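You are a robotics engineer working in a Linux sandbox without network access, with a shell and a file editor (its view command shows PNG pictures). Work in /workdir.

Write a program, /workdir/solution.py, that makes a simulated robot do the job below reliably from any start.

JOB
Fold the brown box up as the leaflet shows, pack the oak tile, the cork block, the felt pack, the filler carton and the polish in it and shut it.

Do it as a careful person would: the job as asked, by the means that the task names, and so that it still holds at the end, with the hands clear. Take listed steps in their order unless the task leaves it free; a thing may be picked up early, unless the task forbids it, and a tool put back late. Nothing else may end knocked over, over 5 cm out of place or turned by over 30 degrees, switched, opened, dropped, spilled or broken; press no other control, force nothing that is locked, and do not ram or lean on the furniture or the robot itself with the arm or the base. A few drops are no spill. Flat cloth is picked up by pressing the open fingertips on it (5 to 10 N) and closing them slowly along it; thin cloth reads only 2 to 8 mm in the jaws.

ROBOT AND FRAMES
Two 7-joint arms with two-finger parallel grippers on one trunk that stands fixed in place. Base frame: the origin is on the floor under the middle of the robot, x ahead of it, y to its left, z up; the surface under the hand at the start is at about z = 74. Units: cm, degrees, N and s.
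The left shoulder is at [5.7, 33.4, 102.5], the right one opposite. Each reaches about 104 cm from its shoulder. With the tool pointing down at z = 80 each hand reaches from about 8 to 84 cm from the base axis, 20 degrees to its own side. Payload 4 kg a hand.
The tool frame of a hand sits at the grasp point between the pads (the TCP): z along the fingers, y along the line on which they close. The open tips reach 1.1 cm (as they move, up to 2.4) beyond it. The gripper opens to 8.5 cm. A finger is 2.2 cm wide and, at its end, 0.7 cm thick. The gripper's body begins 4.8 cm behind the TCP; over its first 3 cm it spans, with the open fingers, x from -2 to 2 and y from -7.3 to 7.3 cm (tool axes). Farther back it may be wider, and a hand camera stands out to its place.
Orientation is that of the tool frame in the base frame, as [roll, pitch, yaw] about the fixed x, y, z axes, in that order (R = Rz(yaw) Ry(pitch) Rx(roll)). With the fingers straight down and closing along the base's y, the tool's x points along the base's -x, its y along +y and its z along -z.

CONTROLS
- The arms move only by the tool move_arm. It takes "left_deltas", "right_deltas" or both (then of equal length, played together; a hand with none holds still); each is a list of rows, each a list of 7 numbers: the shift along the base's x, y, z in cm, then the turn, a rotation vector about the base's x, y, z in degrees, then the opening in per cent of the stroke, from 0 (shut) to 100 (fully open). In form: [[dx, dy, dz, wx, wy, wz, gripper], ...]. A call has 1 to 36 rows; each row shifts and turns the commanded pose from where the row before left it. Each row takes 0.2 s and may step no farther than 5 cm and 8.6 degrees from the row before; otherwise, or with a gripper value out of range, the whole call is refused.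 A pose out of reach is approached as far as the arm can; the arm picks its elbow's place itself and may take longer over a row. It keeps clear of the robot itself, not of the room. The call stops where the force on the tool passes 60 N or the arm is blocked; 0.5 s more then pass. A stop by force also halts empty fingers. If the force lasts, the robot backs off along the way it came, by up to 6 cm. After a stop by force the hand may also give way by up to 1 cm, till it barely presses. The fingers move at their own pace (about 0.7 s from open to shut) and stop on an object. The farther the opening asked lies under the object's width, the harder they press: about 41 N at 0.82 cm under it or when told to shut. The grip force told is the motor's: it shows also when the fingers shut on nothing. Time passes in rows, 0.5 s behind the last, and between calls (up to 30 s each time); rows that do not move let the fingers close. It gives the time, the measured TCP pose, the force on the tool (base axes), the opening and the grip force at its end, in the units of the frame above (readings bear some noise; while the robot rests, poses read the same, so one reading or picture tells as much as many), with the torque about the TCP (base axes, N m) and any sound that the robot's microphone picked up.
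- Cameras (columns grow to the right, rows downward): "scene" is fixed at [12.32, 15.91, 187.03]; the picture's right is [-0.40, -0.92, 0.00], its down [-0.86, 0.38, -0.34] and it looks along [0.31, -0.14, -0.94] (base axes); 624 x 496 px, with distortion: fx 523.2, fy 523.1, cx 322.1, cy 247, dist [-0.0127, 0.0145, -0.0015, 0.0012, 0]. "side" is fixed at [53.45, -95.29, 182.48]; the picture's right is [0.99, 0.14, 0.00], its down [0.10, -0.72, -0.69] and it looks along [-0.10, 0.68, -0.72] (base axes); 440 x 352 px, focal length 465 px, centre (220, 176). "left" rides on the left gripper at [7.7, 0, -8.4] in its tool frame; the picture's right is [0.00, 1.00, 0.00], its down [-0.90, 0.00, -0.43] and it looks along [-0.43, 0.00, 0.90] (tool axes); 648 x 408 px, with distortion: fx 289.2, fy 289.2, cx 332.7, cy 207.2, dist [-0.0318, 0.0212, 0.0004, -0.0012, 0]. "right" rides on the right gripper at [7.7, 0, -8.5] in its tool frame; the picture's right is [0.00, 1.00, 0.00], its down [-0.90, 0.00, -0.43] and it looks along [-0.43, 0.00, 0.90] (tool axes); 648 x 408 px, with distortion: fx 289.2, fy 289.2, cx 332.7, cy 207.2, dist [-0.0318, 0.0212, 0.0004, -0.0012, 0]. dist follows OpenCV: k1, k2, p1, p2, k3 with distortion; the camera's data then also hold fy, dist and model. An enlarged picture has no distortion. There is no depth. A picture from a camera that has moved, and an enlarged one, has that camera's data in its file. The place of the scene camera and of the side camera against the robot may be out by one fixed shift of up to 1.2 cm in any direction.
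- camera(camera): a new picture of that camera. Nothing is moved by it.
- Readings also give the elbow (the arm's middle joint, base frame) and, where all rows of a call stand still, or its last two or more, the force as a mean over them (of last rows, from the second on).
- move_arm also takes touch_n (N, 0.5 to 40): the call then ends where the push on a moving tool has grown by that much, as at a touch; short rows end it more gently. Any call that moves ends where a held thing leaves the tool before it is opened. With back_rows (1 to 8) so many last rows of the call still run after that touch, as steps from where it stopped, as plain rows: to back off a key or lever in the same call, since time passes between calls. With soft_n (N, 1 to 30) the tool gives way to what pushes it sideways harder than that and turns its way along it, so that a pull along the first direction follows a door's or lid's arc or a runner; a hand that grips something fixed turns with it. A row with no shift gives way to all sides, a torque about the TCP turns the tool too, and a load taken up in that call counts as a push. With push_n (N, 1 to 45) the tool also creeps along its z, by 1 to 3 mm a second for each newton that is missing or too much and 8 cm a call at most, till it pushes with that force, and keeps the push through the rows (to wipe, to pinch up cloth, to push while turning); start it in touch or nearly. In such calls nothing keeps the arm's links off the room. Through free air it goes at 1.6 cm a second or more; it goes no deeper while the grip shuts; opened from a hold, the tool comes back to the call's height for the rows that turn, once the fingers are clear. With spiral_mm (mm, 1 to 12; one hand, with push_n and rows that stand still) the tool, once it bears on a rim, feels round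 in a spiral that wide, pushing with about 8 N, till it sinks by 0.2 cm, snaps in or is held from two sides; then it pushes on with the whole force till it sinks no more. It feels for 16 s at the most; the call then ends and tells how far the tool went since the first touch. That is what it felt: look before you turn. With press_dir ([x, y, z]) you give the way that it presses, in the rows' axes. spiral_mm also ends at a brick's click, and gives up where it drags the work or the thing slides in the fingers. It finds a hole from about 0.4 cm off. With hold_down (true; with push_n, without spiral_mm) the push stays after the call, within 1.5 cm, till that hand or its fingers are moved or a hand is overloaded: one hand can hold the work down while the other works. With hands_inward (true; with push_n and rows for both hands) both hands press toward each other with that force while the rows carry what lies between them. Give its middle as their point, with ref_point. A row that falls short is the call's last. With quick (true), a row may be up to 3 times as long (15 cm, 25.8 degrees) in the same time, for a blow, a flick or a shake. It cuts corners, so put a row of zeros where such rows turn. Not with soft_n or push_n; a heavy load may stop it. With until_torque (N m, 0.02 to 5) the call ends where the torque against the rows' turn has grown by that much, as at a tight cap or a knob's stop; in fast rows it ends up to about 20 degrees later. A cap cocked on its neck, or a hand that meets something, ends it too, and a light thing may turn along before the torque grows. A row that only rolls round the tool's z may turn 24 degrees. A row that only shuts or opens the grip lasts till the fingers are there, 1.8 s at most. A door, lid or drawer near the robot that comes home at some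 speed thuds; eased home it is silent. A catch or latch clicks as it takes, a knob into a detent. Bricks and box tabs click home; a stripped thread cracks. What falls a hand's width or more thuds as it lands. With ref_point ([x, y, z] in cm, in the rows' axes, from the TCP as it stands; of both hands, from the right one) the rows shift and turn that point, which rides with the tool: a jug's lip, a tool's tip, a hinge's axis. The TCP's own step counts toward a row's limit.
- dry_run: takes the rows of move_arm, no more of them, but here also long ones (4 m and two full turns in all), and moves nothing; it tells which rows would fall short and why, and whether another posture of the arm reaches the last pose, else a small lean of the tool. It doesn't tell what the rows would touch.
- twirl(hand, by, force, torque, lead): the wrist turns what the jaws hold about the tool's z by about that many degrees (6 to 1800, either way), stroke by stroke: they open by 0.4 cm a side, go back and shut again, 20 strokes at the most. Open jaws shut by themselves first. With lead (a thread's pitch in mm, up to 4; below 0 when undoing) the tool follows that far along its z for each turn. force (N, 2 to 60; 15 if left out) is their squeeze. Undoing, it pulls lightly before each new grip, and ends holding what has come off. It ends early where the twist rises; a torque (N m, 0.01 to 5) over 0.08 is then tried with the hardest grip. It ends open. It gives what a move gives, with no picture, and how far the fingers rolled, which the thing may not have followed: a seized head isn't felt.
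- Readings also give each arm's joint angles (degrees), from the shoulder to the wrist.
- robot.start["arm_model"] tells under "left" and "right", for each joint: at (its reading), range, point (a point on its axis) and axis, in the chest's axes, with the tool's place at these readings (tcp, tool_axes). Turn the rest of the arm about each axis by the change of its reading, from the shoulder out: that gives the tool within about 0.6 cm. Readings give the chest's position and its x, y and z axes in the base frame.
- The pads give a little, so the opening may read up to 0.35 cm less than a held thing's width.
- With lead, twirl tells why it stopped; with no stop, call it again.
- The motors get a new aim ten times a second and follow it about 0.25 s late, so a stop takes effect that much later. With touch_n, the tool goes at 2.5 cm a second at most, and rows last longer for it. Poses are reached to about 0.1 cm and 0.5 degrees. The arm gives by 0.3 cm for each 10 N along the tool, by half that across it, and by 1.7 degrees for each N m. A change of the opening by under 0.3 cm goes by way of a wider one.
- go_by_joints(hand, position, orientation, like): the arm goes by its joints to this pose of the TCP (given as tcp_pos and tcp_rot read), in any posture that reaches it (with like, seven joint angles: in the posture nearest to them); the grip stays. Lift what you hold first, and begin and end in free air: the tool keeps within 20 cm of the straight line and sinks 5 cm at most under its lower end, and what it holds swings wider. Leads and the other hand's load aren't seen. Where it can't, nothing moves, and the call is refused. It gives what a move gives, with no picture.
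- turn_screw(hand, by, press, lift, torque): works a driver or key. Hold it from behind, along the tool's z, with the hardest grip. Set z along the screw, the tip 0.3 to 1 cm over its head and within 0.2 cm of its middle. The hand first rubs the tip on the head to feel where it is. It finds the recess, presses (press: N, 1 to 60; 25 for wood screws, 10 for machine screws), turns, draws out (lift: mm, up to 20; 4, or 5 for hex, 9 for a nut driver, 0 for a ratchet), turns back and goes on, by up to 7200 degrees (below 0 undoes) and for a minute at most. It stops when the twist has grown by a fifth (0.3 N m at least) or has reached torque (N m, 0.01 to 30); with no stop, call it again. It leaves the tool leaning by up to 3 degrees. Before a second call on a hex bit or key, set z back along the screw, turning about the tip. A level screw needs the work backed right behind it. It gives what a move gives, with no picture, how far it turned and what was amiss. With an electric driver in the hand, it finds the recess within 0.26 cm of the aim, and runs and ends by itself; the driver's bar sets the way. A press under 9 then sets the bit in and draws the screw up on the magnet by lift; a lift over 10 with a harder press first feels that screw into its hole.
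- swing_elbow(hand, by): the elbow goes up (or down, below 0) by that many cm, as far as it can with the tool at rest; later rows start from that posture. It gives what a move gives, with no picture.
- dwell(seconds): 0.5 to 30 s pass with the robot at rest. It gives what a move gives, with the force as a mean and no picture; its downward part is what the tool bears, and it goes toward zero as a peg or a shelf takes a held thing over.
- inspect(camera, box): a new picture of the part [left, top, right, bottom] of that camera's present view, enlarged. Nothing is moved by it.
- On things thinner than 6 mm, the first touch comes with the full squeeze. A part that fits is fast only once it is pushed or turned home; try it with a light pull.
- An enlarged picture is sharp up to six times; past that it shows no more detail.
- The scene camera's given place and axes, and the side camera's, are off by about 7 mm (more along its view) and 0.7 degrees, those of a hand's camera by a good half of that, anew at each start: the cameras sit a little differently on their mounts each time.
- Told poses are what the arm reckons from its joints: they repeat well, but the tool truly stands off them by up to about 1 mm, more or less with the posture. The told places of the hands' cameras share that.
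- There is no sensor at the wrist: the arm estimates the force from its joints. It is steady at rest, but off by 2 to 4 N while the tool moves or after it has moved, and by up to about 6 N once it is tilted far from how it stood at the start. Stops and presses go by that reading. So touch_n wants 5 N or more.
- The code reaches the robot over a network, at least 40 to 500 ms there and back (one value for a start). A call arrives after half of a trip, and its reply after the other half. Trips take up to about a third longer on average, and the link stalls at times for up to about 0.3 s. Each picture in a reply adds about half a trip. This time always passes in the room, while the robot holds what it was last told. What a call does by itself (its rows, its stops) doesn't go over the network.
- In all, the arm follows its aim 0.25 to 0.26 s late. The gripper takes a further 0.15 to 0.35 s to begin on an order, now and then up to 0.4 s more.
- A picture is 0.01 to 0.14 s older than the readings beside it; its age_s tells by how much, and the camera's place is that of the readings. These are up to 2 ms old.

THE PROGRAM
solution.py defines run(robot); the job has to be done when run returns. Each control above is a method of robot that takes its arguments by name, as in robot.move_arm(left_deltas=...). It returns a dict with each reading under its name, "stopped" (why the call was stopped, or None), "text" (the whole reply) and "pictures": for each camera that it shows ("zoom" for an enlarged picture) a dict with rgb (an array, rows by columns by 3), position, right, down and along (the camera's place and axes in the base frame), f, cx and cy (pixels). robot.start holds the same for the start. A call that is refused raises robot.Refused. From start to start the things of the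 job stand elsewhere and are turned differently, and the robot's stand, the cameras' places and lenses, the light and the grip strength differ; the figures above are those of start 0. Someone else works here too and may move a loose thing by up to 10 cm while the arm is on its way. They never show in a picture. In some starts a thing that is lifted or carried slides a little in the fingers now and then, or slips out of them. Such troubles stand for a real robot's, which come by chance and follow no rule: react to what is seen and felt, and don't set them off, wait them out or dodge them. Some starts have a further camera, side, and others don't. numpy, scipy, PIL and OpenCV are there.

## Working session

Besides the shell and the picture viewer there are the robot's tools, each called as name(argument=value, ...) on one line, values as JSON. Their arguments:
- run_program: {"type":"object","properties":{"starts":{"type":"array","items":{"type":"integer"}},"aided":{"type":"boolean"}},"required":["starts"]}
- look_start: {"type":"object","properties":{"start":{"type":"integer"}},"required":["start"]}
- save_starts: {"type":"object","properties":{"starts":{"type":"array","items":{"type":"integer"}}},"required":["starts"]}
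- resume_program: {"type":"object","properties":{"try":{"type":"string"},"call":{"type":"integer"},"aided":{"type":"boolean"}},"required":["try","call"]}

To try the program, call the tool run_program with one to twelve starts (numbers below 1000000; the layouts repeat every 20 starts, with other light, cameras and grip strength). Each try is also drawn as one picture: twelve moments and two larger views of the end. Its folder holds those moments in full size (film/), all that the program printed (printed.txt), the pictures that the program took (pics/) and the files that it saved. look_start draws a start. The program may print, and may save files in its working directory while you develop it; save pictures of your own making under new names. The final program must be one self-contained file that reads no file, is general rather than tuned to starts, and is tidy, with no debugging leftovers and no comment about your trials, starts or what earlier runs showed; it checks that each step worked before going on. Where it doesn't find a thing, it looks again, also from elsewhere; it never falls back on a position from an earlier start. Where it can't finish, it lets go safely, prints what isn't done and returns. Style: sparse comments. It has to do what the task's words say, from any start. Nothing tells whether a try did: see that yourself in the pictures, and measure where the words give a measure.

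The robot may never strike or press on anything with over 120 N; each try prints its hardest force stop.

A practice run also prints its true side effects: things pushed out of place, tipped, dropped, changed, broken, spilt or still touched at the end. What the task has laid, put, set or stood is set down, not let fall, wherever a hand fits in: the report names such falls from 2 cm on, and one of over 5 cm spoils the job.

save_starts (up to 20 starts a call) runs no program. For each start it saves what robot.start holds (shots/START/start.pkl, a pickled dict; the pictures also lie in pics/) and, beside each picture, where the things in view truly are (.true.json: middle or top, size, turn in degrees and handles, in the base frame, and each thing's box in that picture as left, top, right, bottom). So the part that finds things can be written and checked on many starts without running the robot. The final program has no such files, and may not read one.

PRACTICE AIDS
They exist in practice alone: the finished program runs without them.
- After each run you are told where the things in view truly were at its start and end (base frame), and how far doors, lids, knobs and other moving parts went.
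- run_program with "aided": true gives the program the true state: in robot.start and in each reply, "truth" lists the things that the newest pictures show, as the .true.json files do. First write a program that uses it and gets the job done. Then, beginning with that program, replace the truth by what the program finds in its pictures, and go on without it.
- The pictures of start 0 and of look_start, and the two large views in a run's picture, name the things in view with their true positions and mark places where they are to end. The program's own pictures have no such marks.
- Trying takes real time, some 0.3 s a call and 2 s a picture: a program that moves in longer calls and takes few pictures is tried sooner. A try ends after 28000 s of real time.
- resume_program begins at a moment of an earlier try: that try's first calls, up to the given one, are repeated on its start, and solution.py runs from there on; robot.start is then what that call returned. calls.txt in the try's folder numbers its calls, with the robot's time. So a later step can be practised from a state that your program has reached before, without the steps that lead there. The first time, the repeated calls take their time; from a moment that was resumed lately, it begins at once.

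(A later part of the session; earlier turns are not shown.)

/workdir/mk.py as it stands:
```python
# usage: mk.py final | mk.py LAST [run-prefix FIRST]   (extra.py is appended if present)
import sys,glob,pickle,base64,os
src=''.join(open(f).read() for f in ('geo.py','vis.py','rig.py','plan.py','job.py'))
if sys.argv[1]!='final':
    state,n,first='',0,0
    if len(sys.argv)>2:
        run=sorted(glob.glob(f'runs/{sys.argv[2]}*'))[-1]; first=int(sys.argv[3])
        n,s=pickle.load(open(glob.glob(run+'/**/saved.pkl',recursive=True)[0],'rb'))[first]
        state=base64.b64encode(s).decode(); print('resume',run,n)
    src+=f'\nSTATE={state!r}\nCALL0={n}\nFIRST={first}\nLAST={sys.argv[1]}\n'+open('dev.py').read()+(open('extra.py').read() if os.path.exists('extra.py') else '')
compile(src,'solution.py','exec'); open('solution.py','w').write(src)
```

```bash
cd /workdir && cp my/vb/vis.py vis.py && ls -d runs/04[3-6]* | tr '\n' ' '; (for d in va vb; do (timeout 560 python3 my/t17.py my/$d 'runs/04[45]_start*' 3 > my/o_$d.txt 2>&1) & done; wait); for f in va vb; do echo == $f; cut -c1-300 my/o_$f.txt; done
```

```text
runs/043_start24 runs/044_start0 runs/044_start1 runs/044_start2 runs/044_start3 runs/044_start5 runs/044_start7 runs/044_start8 runs/044_start9 runs/045_start35 runs/045_start7 runs/046_start11 runs/046_start12 runs/046_start13 runs/046_start14 runs/046_start16 runs/046_start17 runs/046_start18 runs/046_start4 == va
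('cork block', False) 31 unseen 6 med 0.28 p95 0.45
('cork block', True) 26 unseen 0 med 0.27 p95 0.46
('felt pack', False) 38 unseen 1 med 0.14 p95 0.24
('felt pack', True) 18 unseen 0 med 0.15 p95 0.82
('filler carton', False) 46 unseen 2 med 0.13 p95 0.64
('filler carton', True) 11 unseen 0 med 0.11 p95 0.3
('oak tile', False) 23 unseen 4 med 0.24 p95 0.46
('oak tile', True) 33 unseen 0 med 0.11 p95 0.31
('polish', False) 53 unseen 3 med 0.19 p95 0.33
('polish', True) 4 unseen 0 med 0.2 p95 0.27

== vb
('cork block', False) 31 unseen 6 med 0.28 p95 0.45
('cork block', True) 26 unseen 0 med 0.27 p95 0.46
('felt pack', False) 38 unseen 1 med 0.14 p95 0.24
('felt pack', True) 18 unseen 0 med 0.15 p95 0.84
('filler carton', False) 46 unseen 2 med 0.13 p95 0.53
('filler carton', True) 11 unseen 0 med 0.11 p95 0.3
('oak tile', False) 23 unseen 4 med 0.24 p95 0.46
('oak tile', True) 33 unseen 0 med 0.11 p95 0.31
('polish', False) 53 unseen 4 med 0.18 p95 0.33
('polish', True) 4 unseen 0 med 0.2 p95 0.27
```

```bash
cd /workdir && python3 mk.py 99
```

```text
(no output)
```

run_program(starts=[45,46,52,54], aided=true)

```text
start 45: the program ran to its end; ended at 783 s after 398 calls; force stops 0; side effects: none; picture: runs/054_start45/film.png
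truly, at the start (base frame, cm): brown box middle [40.1, -16.7, 74.1], turned -19.0 degrees; oak tile middle [71.5, 20.8, 74.9], turned 163.0 degrees; brown box inside top [40.2, -16.6, 74.3], turned -19.0 degrees; cork block middle [42.8, 38.4, 74.9], turned 48.0 degrees; felt pack middle [43.6, -49.9, 74.9], turned 147.0 degrees; filler carton middle [53.1, -53.1, 74.8], turned 173.0 degrees; polish middle [27.5, -43.5, 74.9], turned -50.0 degrees; brown box left back ear middle [32.4, -0.3, 74.1], turned to 0.0 degrees (shut 90.0, open 0.0); brown box back wall middle [44.4, -4.3, 74.1], turned to -0.0 degrees (shut 90.0, open 0.0); brown box left lid wing middle [37.5, 11.7, 74.1], turned to 0.0 degrees (shut 90.0, open 0.0); brown box lid middle [48.4, 7.6, 74.1], turned to 0.0 degrees (shut 90.0, open 0.0); brown box left side middle [28.2, -12.7, 74.1], turned to 0.0 degrees (shut 90.0, open 0.0); brown box right front ear middle [47.8, -33.3, 74.1], turned to -0.0 degrees (shut 90.0, open 0.0); brown box right back ear middle [56.3, -8.4, 74.1], turned to 0.0 degrees (shut 90.0, open 0.0); brown box right lid wing middle [59.5, 4.2, 74.1], turned to 0.0 degrees (shut 90.0, open 0.0); brown box lid flap middle [52.3, 19.1, 74.1], turned to 0.0 degrees (shut 90.0, open 0.0)
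truly, at the end (base frame, cm): brown box middle [39.8, -17.0, 74.1], turned -19.0 degrees; brown box inside top [39.8, -16.8, 74.3], turned -19.0 degrees; brown box wall top middle [36.4, -26.8, 79.0], turned to 93.9 degrees (shut 90.0, open 0.0); brown box lid flap middle [36.7, -26.0, 76.8], turned to 86.5 degrees (shut 90.0, open 0.0); brown box front wall middle [36.3, -27.1, 76.6], turned to 89.4 degrees (shut 90.0, open 0.0); brown box inner wall middle [36.5, -26.4, 76.6], turned to 85.2 degrees (shut 90.0, open 0.0); brown box lid middle [40.0, -16.3, 78.9], turned to 93.2 degrees (shut 90.0, open 0.0); brown box right lid wing middle [49.0, -19.7, 77.0], turned to 93.5 degrees (shut 90.0, open 0.0); brown box right side middle [49.4, -20.3, 76.6], turned to 90.3 degrees (shut 90.0, open 0.0); brown box back wall middle [43.3, -6.8, 76.6], turned to 87.5 degrees (shut 90.0, open 0.0); brown box left lid wing middle [30.8, -13.5, 77.0], turned to 92.8 degrees (shut 90.0, open 0.0); brown box left side middle [30.2, -13.7, 76.6], turned to 90.3 degrees (shut 90.0, open 0.0); leaflet middle [74.4, -22.2, 87.3], turned -98.0 degrees
truly, parts that move: brown box left back ear turns from 90 (shut) to 0 (open) degrees: 0 at the start, -75.9 to 164.9 on the way, 89.5 at the end; brown box back wall turns from 90 (shut) to 0 (open) degrees: -0 at the start, -0.2 to 90.6 on the way, 87.5 at the end; brown box left lid wing turns from 90 (shut) to 0 (open) degrees: 0 at the start, 0 to 157.5 on the way, 92.8 at the end; brown box lid turns from 90 (shut) to 0 (open) degrees: 0 at the start, -1.6 to 93.2 on the way, 93.2 at the end; brown box left side turns from 90 (shut) to 0 (open) degrees: 0 at the start, 0 to 160.1 on the way, 90.3 at the end; brown box right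 front ear turns from 90 (shut) to 0 (open) degrees: -0 at the start, -75 to 163.9 on the way, 89.6 at the end; brown box right back ear turns from 90 (shut) to 0 (open) degrees: 0 at the start, -74.9 to 162.3 on the way, 92.2 at the end; brown box right lid wing turns from 90 (shut) to 0 (open) degrees: 0 at the start, 0 to 158.7 on the way, 93.5 at the end
Could not raise the front wall: the front wall is bent by only 0 degrees
DONE #398 t782 cpu175

start 46: the program ran to its end; ended at 759 s after 378 calls; force stops 0; side effects: none; picture: runs/054_start46/film.png
truly, at the start (base frame, cm): brown box middle [56.0, 3.6, 74.1], turned -7.0 degrees; oak tile middle [70.5, 50.8, 74.9], turned 162.0 degrees; brown box inside top [56.0, 3.8, 74.3], turned -7.0 degrees; cork block middle [50.4, 53.1, 74.9], turned 1.0 degrees; felt pack middle [41.2, -23.9, 74.9], turned -175.0 degrees; filler carton middle [61.7, -33.3, 74.8], turned -79.0 degrees; polish middle [43.1, -35.5, 74.9], turned -130.0 degrees; brown box left lid wing middle [47.8, 31.0, 74.1], turned to 0.0 degrees (shut 90.0, open 0.0); brown box inner wall middle [53.7, -14.9, 74.1], turned to 0.0 degrees (shut 90.0, open 0.0); brown box left back ear middle [45.2, 18.2, 74.1], turned to 0.0 degrees (shut 90.0, open 0.0); brown box wall top middle [54.0, -12.1, 74.1], turned to 0.0 degrees (shut 90.0, open 0.0); brown box lid middle [59.3, 29.2, 74.1], turned to 0.0 degrees (shut 90.0, open 0.0); brown box front wall middle [54.4, -9.4, 74.1], turned to -0.0 degrees (shut 90.0, open 0.0); brown box back wall middle [57.7, 16.7, 74.1], turned to -0.0 degrees (shut 90.0, open 0.0); brown box left front ear middle [41.8, -7.9, 74.1], turned to -0.0 degrees (shut 90.0, open 0.0);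 brown box lid flap middle [60.8, 41.2, 74.1], turned to 0.0 degrees (shut 90.0, open 0.0)
truly, at the end (base frame, cm): brown box wall top middle [54.7, -6.9, 79.0], turned to 94.0 degrees (shut 90.0, open 0.0); brown box lid flap middle [54.8, -6.1, 76.7], turned to 86.2 degrees (shut 90.0, open 0.0); brown box front wall middle [54.6, -7.2, 76.6], turned to 89.4 degrees (shut 90.0, open 0.0); brown box inner wall middle [54.7, -6.5, 76.6], turned to 85.1 degrees (shut 90.0, open 0.0); brown box lid middle [56.1, 4.1, 78.9], turned to 93.5 degrees (shut 90.0, open 0.0); brown box back wall middle [57.4, 14.0, 76.6], turned to 87.5 degrees (shut 90.0, open 0.0); brown box left lid wing middle [46.5, 5.0, 76.9], turned to 90.9 degrees (shut 90.0, open 0.0); brown box right lid wing middle [65.6, 2.5, 76.9], turned to 92.5 degrees (shut 90.0, open 0.0); brown box left side middle [46.0, 4.7, 76.6], turned to 90.5 degrees (shut 90.0, open 0.0); brown box right side middle [66.1, 2.0, 76.6], turned to 90.5 degrees (shut 90.0, open 0.0); leaflet middle [84.4, -1.2, 87.3], turned -96.0 degrees
truly, parts that move: brown box left lid wing turns from 90 (shut) to 0 (open) degrees: 0 at the start, 0 to 154.7 on the way, 90.9 at the end; brown box inner wall turns from 90 (shut) to 0 (open) degrees: 0 at the start, -1.5 to 109.2 on the way, 85.1 at the end; brown box left back ear turns from 90 (shut) to 0 (open) degrees: 0 at the start, -75.9 to 163.2 on the way, 89.5 at the end; brown box wall top turns from 90 (shut) to 0 (open) degrees: 0 at the start, 0 to 98.4 on the way, 94 at the end; brown box lid turns from 90 (shut) to 0 (open) degrees: 0 at the start, -1.6 to 93.5 on the way, 93.5 at the end; brown box front wall turns from 90 (shut) to 0 (open) degrees: -0 at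 the start, -0 to 90.8 on the way, 89.4 at the end; brown box back wall turns from 90 (shut) to 0 (open) degrees: -0 at the start, -0.2 to 90.6 on the way, 87.5 at the end; brown box left front ear turns from 90 (shut) to 0 (open) degrees: -0 at the start, -76 to 166.1 on the way, 89.6 at the end
DONE #378 t758 cpu182

start 52: the program ran to its end; ended at 729 s after 402 calls; force stops 0; side effects: none; picture: runs/054_start52/film.png
truly, at the start (base frame, cm): brown box middle [58.3, -2.6, 74.1], turned 11.0 degrees; oak tile middle [51.6, 47.2, 74.9], turned -148.0 degrees; brown box inside top [58.2, -2.4, 74.3], turned 11.0 degrees; cork block middle [73.5, 51.8, 74.9], turned -67.0 degrees; felt pack middle [65.2, -31.8, 74.9], turned 161.0 degrees; filler carton middle [54.5, -37.1, 74.8], turned -63.0 degrees; polish middle [44.8, -31.0, 74.9], turned -5.0 degrees; brown box left front ear middle [48.3, -17.9, 74.1], turned to -0.0 degrees (shut 90.0, open 0.0); brown box wall top middle [61.2, -18.2, 74.1], turned to -0.0 degrees (shut 90.0, open 0.0); brown box front wall middle [60.7, -15.5, 74.1], turned to -0.0 degrees (shut 90.0, open 0.0); brown box inner wall middle [61.7, -20.9, 74.1], turned to 0.0 degrees (shut 90.0, open 0.0); brown box left side middle [45.9, -4.9, 74.1], turned to 0.0 degrees (shut 90.0, open 0.0); brown box left lid wing middle [42.0, 20.9, 74.1], turned to 0.0 degrees (shut 90.0, open 0.0); brown box left back ear middle [43.5, 8.0, 74.1], turned to 0.0 degrees (shut 90.0, open 0.0); brown box right front ear middle [73.1, -13.3, 74.1], turned to -0.0 degrees (shut 90.0, open 0.0); brown box lid middle [53.5, 22.7, 74.1], turned to 0.0 degrees (shut 90.0, open 0.0)
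truly, at the end (base frame, cm): brown box wall top middle [60.2, -13.3, 79.0], turned to 91.5 degrees (shut 90.0, open 0.0); brown box lid flap middle [60.0, -12.5, 76.9], turned to 86.7 degrees (shut 90.0, open 0.0); brown box inner wall middle [60.1, -12.9, 76.6], turned to 87.6 degrees (shut 90.0, open 0.0); brown box front wall middle [60.2, -13.6, 76.6], turned to 89.4 degrees (shut 90.0, open 0.0); brown box lid middle [58.0, -2.4, 79.0], turned to 93.0 degrees (shut 90.0, open 0.0); brown box back wall middle [56.1, 7.4, 76.6], turned to 87.4 degrees (shut 90.0, open 0.0); brown box left lid wing middle [48.6, -4.6, 77.0], turned to 92.1 degrees (shut 90.0, open 0.0); brown box right lid wing middle [67.5, -0.9, 77.0], turned to 92.1 degrees (shut 90.0, open 0.0); brown box left side middle [48.2, -5.1, 76.6], turned to 90.4 degrees (shut 90.0, open 0.0); brown box right side middle [68.1, -1.2, 76.6], turned to 90.1 degrees (shut 90.0, open 0.0); leaflet middle [89.4, -1.2, 87.3], turned -96.0 degrees
truly, parts that move: brown box left front ear turns from 90 (shut) to 0 (open) degrees: -0 at the start, -73.8 to 165 on the way, 89.6 at the end; brown box wall top turns from 90 (shut) to 0 (open) degrees: -0 at the start, -0 to 98.4 on the way, 91.5 at the end; brown box front wall turns from 90 (shut) to 0 (open) degrees: -0 at the start, -0 to 90.8 on the way, 89.4 at the end; brown box inner wall turns from 90 (shut) to 0 (open) degrees: 0 at the start, -0.7 to 109.7 on the way, 87.6 at the end; brown box left side turns from 90 (shut) to 0 (open) degrees: 0 at the start, 0 to 159.4 on the way, 90.4 at the end; brown box left lid wing turns from 90 (shut) to 0 (open) degrees: 0 at the start, -0.1 to 156.6 on the way, 92.1 at the end; brown box left back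 ear turns from 90 (shut) to 0 (open) degrees: 0 at the start, -73.7 to 163.4 on the way, 89.5 at the end; brown box right front ear turns from 90 (shut) to 0 (open) degrees: -0 at the start, -74.6 to 161.8 on the way, 89.6 at the end
Could not fold the near wing up: the near wing is bent by only 0 degrees
DONE #402 t728 cpu184

start 54: the program ran to its end; ended at 682 s after 378 calls; force stops 0; side effects: none; picture: runs/054_start54/film.png
truly, at the start (base frame, cm): brown box middle [48.5, -9.9, 74.1], turned 16.0 degrees; oak tile middle [58.6, 31.9, 74.9], turned -96.0 degrees; brown box inside top [48.5, -9.7, 74.3], turned 16.0 degrees; cork block middle [68.1, 46.8, 74.9], turned -129.0 degrees; felt pack middle [37.5, -38.5, 74.9], turned 123.0 degrees; filler carton middle [51.2, -45.3, 74.8], turned 49.0 degrees; polish middle [31.9, -28.2, 74.9], turned -105.0 degrees; brown box right back ear middle [56.9, 6.2, 74.1], turned to 0.0 degrees (shut 90.0, open 0.0); brown box right lid wing middle [52.4, 18.4, 74.1], turned to 0.0 degrees (shut 90.0, open 0.0); brown box wall top middle [53.0, -25.1, 74.1], turned to -0.0 degrees (shut 90.0, open 0.0); brown box left front ear middle [40.2, -26.1, 74.1], turned to -0.0 degrees (shut 90.0, open 0.0); brown box inner wall middle [53.8, -27.8, 74.1], turned to 0.0 degrees (shut 90.0, open 0.0); brown box back wall middle [44.8, 2.7, 74.1], turned to -0.0 degrees (shut 90.0, open 0.0); brown box front wall middle [52.2, -22.5, 74.1], turned to -0.0 degrees (shut 90.0, open 0.0); brown box lid middle [41.3, 14.8, 74.1], turned to 0.0 degrees (shut 90.0, open 0.0); brown box right side middle [60.6, -6.3, 74.1], turned to 0.0 degrees (shut 90.0, open 0.0)
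truly, at the end (base frame, cm): brown box wall top middle [51.3, -20.0, 79.0], turned to 92.1 degrees (shut 90.0, open 0.0); brown box lid flap middle [51.0, -19.2, 76.8], turned to 86.5 degrees (shut 90.0, open 0.0); brown box inner wall middle [51.1, -19.6, 76.6], turned to 87.0 degrees (shut 90.0, open 0.0); brown box front wall middle [51.3, -20.3, 76.6], turned to 89.4 degrees (shut 90.0, open 0.0); brown box lid middle [48.2, -9.3, 78.9], turned to 93.2 degrees (shut 90.0, open 0.0); brown box back wall middle [45.3, 0.3, 76.6], turned to 87.5 degrees (shut 90.0, open 0.0); brown box right lid wing middle [57.4, -7.0, 77.0], turned to 95.7 degrees (shut 90.0, open 0.0); brown box left lid wing middle [39.0, -12.3, 77.0], turned to 93.4 degrees (shut 90.0, open 0.0); brown box left side middle [38.6, -12.9, 76.6], turned to 90.3 degrees (shut 90.0, open 0.0); brown box right side middle [58.1, -7.2, 76.6], turned to 90.1 degrees (shut 90.0, open 0.0); leaflet middle [80.1, -8.5, 87.3], turned -100.0 degrees
truly, parts that move: brown box right back ear turns from 90 (shut) to 0 (open) degrees: 0 at the start, -76.6 to 160.9 on the way, 91 at the end; brown box right lid wing turns from 90 (shut) to 0 (open) degrees: 0 at the start, 0 to 162.5 on the way, 95.7 at the end; brown box wall top turns from 90 (shut) to 0 (open) degrees: -0 at the start, -0 to 98.2 on the way, 92.1 at the end; brown box left front ear turns from 90 (shut) to 0 (open) degrees: -0 at the start, -74.5 to 164.9 on the way, 89.6 at the end; brown box inner wall turns from 90 (shut) to 0 (open) degrees: 0 at the start, -0.8 to 109.8 on the way, 87 at the end; brown box back wall turns from 90 (shut) to 0 (open) degrees: -0 at the start, -0.2 to 90.6 on the way, 87.5 at the end; brown box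 front wall turns from 90 (shut) to 0 (open) degrees: -0 at the start, -0 to 90.8 on the way, 89.4 at the end; brown box lid turns from 90 (shut) to 0 (open) degrees: 0 at the start, -1.6 to 93.2 on the way, 93.2 at the end
DONE #378 t682 cpu182
```

```bash
cd /workdir; awk '/^== 7/,/^== 8/' runs/054_start45/log.txt | cut -c1-190; echo; awk '/^== 9/,/^== 10/' runs/054_start52/log.txt | cut -c1-190; cat lifts.py
```

```text
== 7 raise the front wall #105 t257
 plan r c6 [5.6,-23,9]A(-90;8,-0) sw32 + l c0 [3.1,6,9]A(180;-0,-0) sw32 gap4.5
 #106 t266 travel l:[3.1,5.9,8.9] F[-1,1,-1] r:[5.7,-23,9] F[0,0,-1] 
 look #110 err[-0,0.1,-0]
 #111 t272 hold_down l:[3.1,5.9,1.1] F[-1,-0,-0] r:[5.6,-23,0.9] F[0,-0,1] 
 #112 t273 hold_down l:[3.1,5.9,0.3] F[-1,5,42] r:[5.7,-23.1,-0] F[1,-1,5] 
 #113 t275 lift_edge r:[5.7,-22.4,0] F[3,-15,5] 
 #114 t280 lift_edge r:[5.6,-19.9,5.7] F[1,-0,-0] 
 #116 t285 raise_front r:[5.6,-22.9,0.2] F[1,1,-1] 
 #118 t295 raise_front r:[5.6,-6.3,4.5] F[0,0,1] wt=11 
 #119 t297 rise r:[5.7,-6.4,12] F[1,0,-2] 
 #120 t298 rise l:[3.2,5.8,8.9] F[-0,-1,0] 
 look #124 err[-0.1,0,-0] wt=14/11
TROUBLE #124 the front wall is bent by only 0 degrees
 #125 t305 let_go r:[6.2,-6.3,15.1] F[1,1,-1] 
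 #126 t306 let_go l:[3.2,5.7,11.9] F[-1,-1,1] 
 look #130 err[-0.1,0,0] wt=14/11
 plan r c10 [8.6,-23,9]A(-90;-0,-0) sw12 + l c1 [4.7,6,9]A(180;-8,-0) sw32 gap4.8
 #131 t313 travel l:[4.7,5.9,9] F[0,-0,-1] r:[8.7,-23.1,9] F[-1,-1,-1] iw=2 
 look #135 err[-0.1,0.1,-0]
 #136 t318 hold_down l:[4.8,5.9,1.2] F[1,-1,-1] r:[8.7,-22.8,0.8] F[0,-0,-1] 
 #137 t320 hold_down l:[4.7,5.9,0.4] F[2,6,41] r:[8.7,-22.8,-0] F[1,-1,5] 
 #138 t322 lift_edge r:[8.7,-21.9,-0] F[1,-11,6] iw=3 
 #139 t326 lift_edge r:[8.6,-19.5,5.6] F[-0,-1,-2] fw=18 wt=28 iw=11 
 #141 t332 raise_front r:[8.6,-22.6,0.1] F[1,1,0] fw=4 wt=12 iw=3 
 #143 t342 raise_front r:[8.7,-6.3,4.6] F[0,-1,6] Ffe=96 fw=91 wt=83 iw=20 
 #144 t344 rise r:[8.8,-6.3,12] F[1,-0,-0] Ffe=93 fw=51 wt=45 iw=8 
 #145 t346 rise l:[4.8,5.8,9] F[-0,-1,0] 
 look #149 err[-0,0.1,-0.1] wt=55/45 iw=0/8
== 8 lock the front wall #149 t346

== 9 fold the near wing up #152 t326
 plan r c5 [-15.6,27,7]A(-180;-0,-7) sw32 + l c3 [4.5,29,9]A(0;8,8) sw32 gap6.6
 #153 t338 travel l:[4.4,29,8.9] F[-0,-1,-0] r:[-15.6,27,7] F[-1,0,-0] box[0,-0.2,0.5,0] Ns=90 
 elbow right 65->32.0 q[30,69,-71,68,62,75,98]
 look #159 err[-0.1,0.2,-0.4] wt=95/91
 #160 t346 hold_down l:[4.5,29.1,1.3] F[0,-0,0] r:[-15.6,27.7,0.9] F[-1,-1,1] 
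 #161 t349 hold_down l:[4.4,29.1,0.3] F[8,1,36] r:[-15.6,27.7,-0.4] F[-1,-1,1] 
 #162 t350 lift_edge r:[-13.2,27.1,0.3] F[-1,-3,3] 
 #163 t354 lift_edge r:[-12.1,27.1,2.5] F[-2,-1,-1] 
 #164 t357 fold_panel r:[-7.9,27.4,1.1] F[-3,-2,0] 
 #166 t366 fold_panel r:[-12.8,27.6,3.1] F[-1,-1,0] 
 #167 t368 rise l:[4.4,29.1,8.9] F[-1,-0,1] r:[-12.7,27.6,8.9] F[-1,-0,0] 
 look #171 err[-0,0.2,-0.3] wt=95/91 Fbe=95/92
TROUBLE #171 the near wing is bent by only 0 degrees
 #172 t373 let_go r:[-12.4,27.2,11.8] F[-1,-1,-1] box[0,-0.2,0.3,0] 
 #173 t374 let_go l:[4.8,29.5,11.7] F[-1,-1,-1] 
 look #177 err[-0,0.2,-0.3] wt=95/91 Nbe=95/92 Fbe=95/92
 plan r c5 [-15.6,22.5,7]A(-180;-0,-14) sw32 + l c1 [4.5,24.5,9]A(0;8,-0) sw32 gap6.5
 #178 t380 travel l:[4.4,24.5,8.9] F[1,1,0] r:[-15.5,22.5,7] F[-1,-1,-1] 
 look #182 err[-0.1,0.2,-0.4] wt=95/91 Nbe=95/92 Fbe=95/92 no-fel no-pol
 #183 t384 hold_down l:[4.5,24.5,1.1] F[0,-1,-0] r:[-15.5,23.2,0.9] F[-1,-1,1] 
 #184 t386 hold_down l:[4.4,24.5,0.3] F[5,-0,41] r:[-15.5,23.2,-0.3] F[-1,-0,2] 
 #185 t388 lift_edge r:[-14.9,23.2,0.2] F[-20,0,1] 
 #186 t391 lift_edge r:[-13.5,23.2,3.1] F[-21,-3,11] Nw=46 
 #187 t394 fold_panel r:[-8,23.2,1.6] F[-4,-3,5] Nw=156 
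 #189 t403 fold_panel r:[-12.7,23.2,3.2] F[-1,-2,-0] Nw=93 
 #190 t405 rise l:[4.4,24.5,8.9] F[0,-1,-2] r:[-12.6,23.1,9.1] F[-1,-2,0] 
 look #194 err[-0,0.2,-0.2] wt=95/91 Nbe=95/92 Fbe=96/92 no-fel no-pol
== 10 fold the far wing up #194 t405
import sys,glob,re
for f in sorted(glob.glob(f'runs/{sys.argv[1]}*/log.txt')):
    L=open(f).read().split('\n'); step=plan=''
    for i,l in enumerate(L):
        if l.startswith('=='): step=l.split()[1]
        if l.startswith(' plan'): plan=l.split()[1]+re.search(r'A\(.*?\)',l).group()
        if ' lift_edge ' in l and ' lift_edge ' in L[i+1]:
            F=lambda x: re.findall(r'F(\[.*?\])',x); ang=lambda x: ' '.join(re.findall(r'\w+=-?\d+',x))
            rest=[x for x in L[i+2:i+12] if ' fold_panel ' in x or ' press_on ' in x]
            print(f[9:-8],step,plan,'hold',*F(L[i-1]),'in',F(l)[0],re.search(r',(-?[\d.]+)\] F',l).group(1),'up',F(L[i+1])[0],ang(L[i+1]),'|',*[re.sub(r' ?\w\we=-?\d+','',ang(x)) for x in rest],F(rest[-2])[0] if rest else '')
```

```bash
cd /workdir && python3 mk.py final && mkdir -p my/v054 && cp geo.py vis.py rig.py plan.py job.py my/v054/
```

```text
(no output)
```

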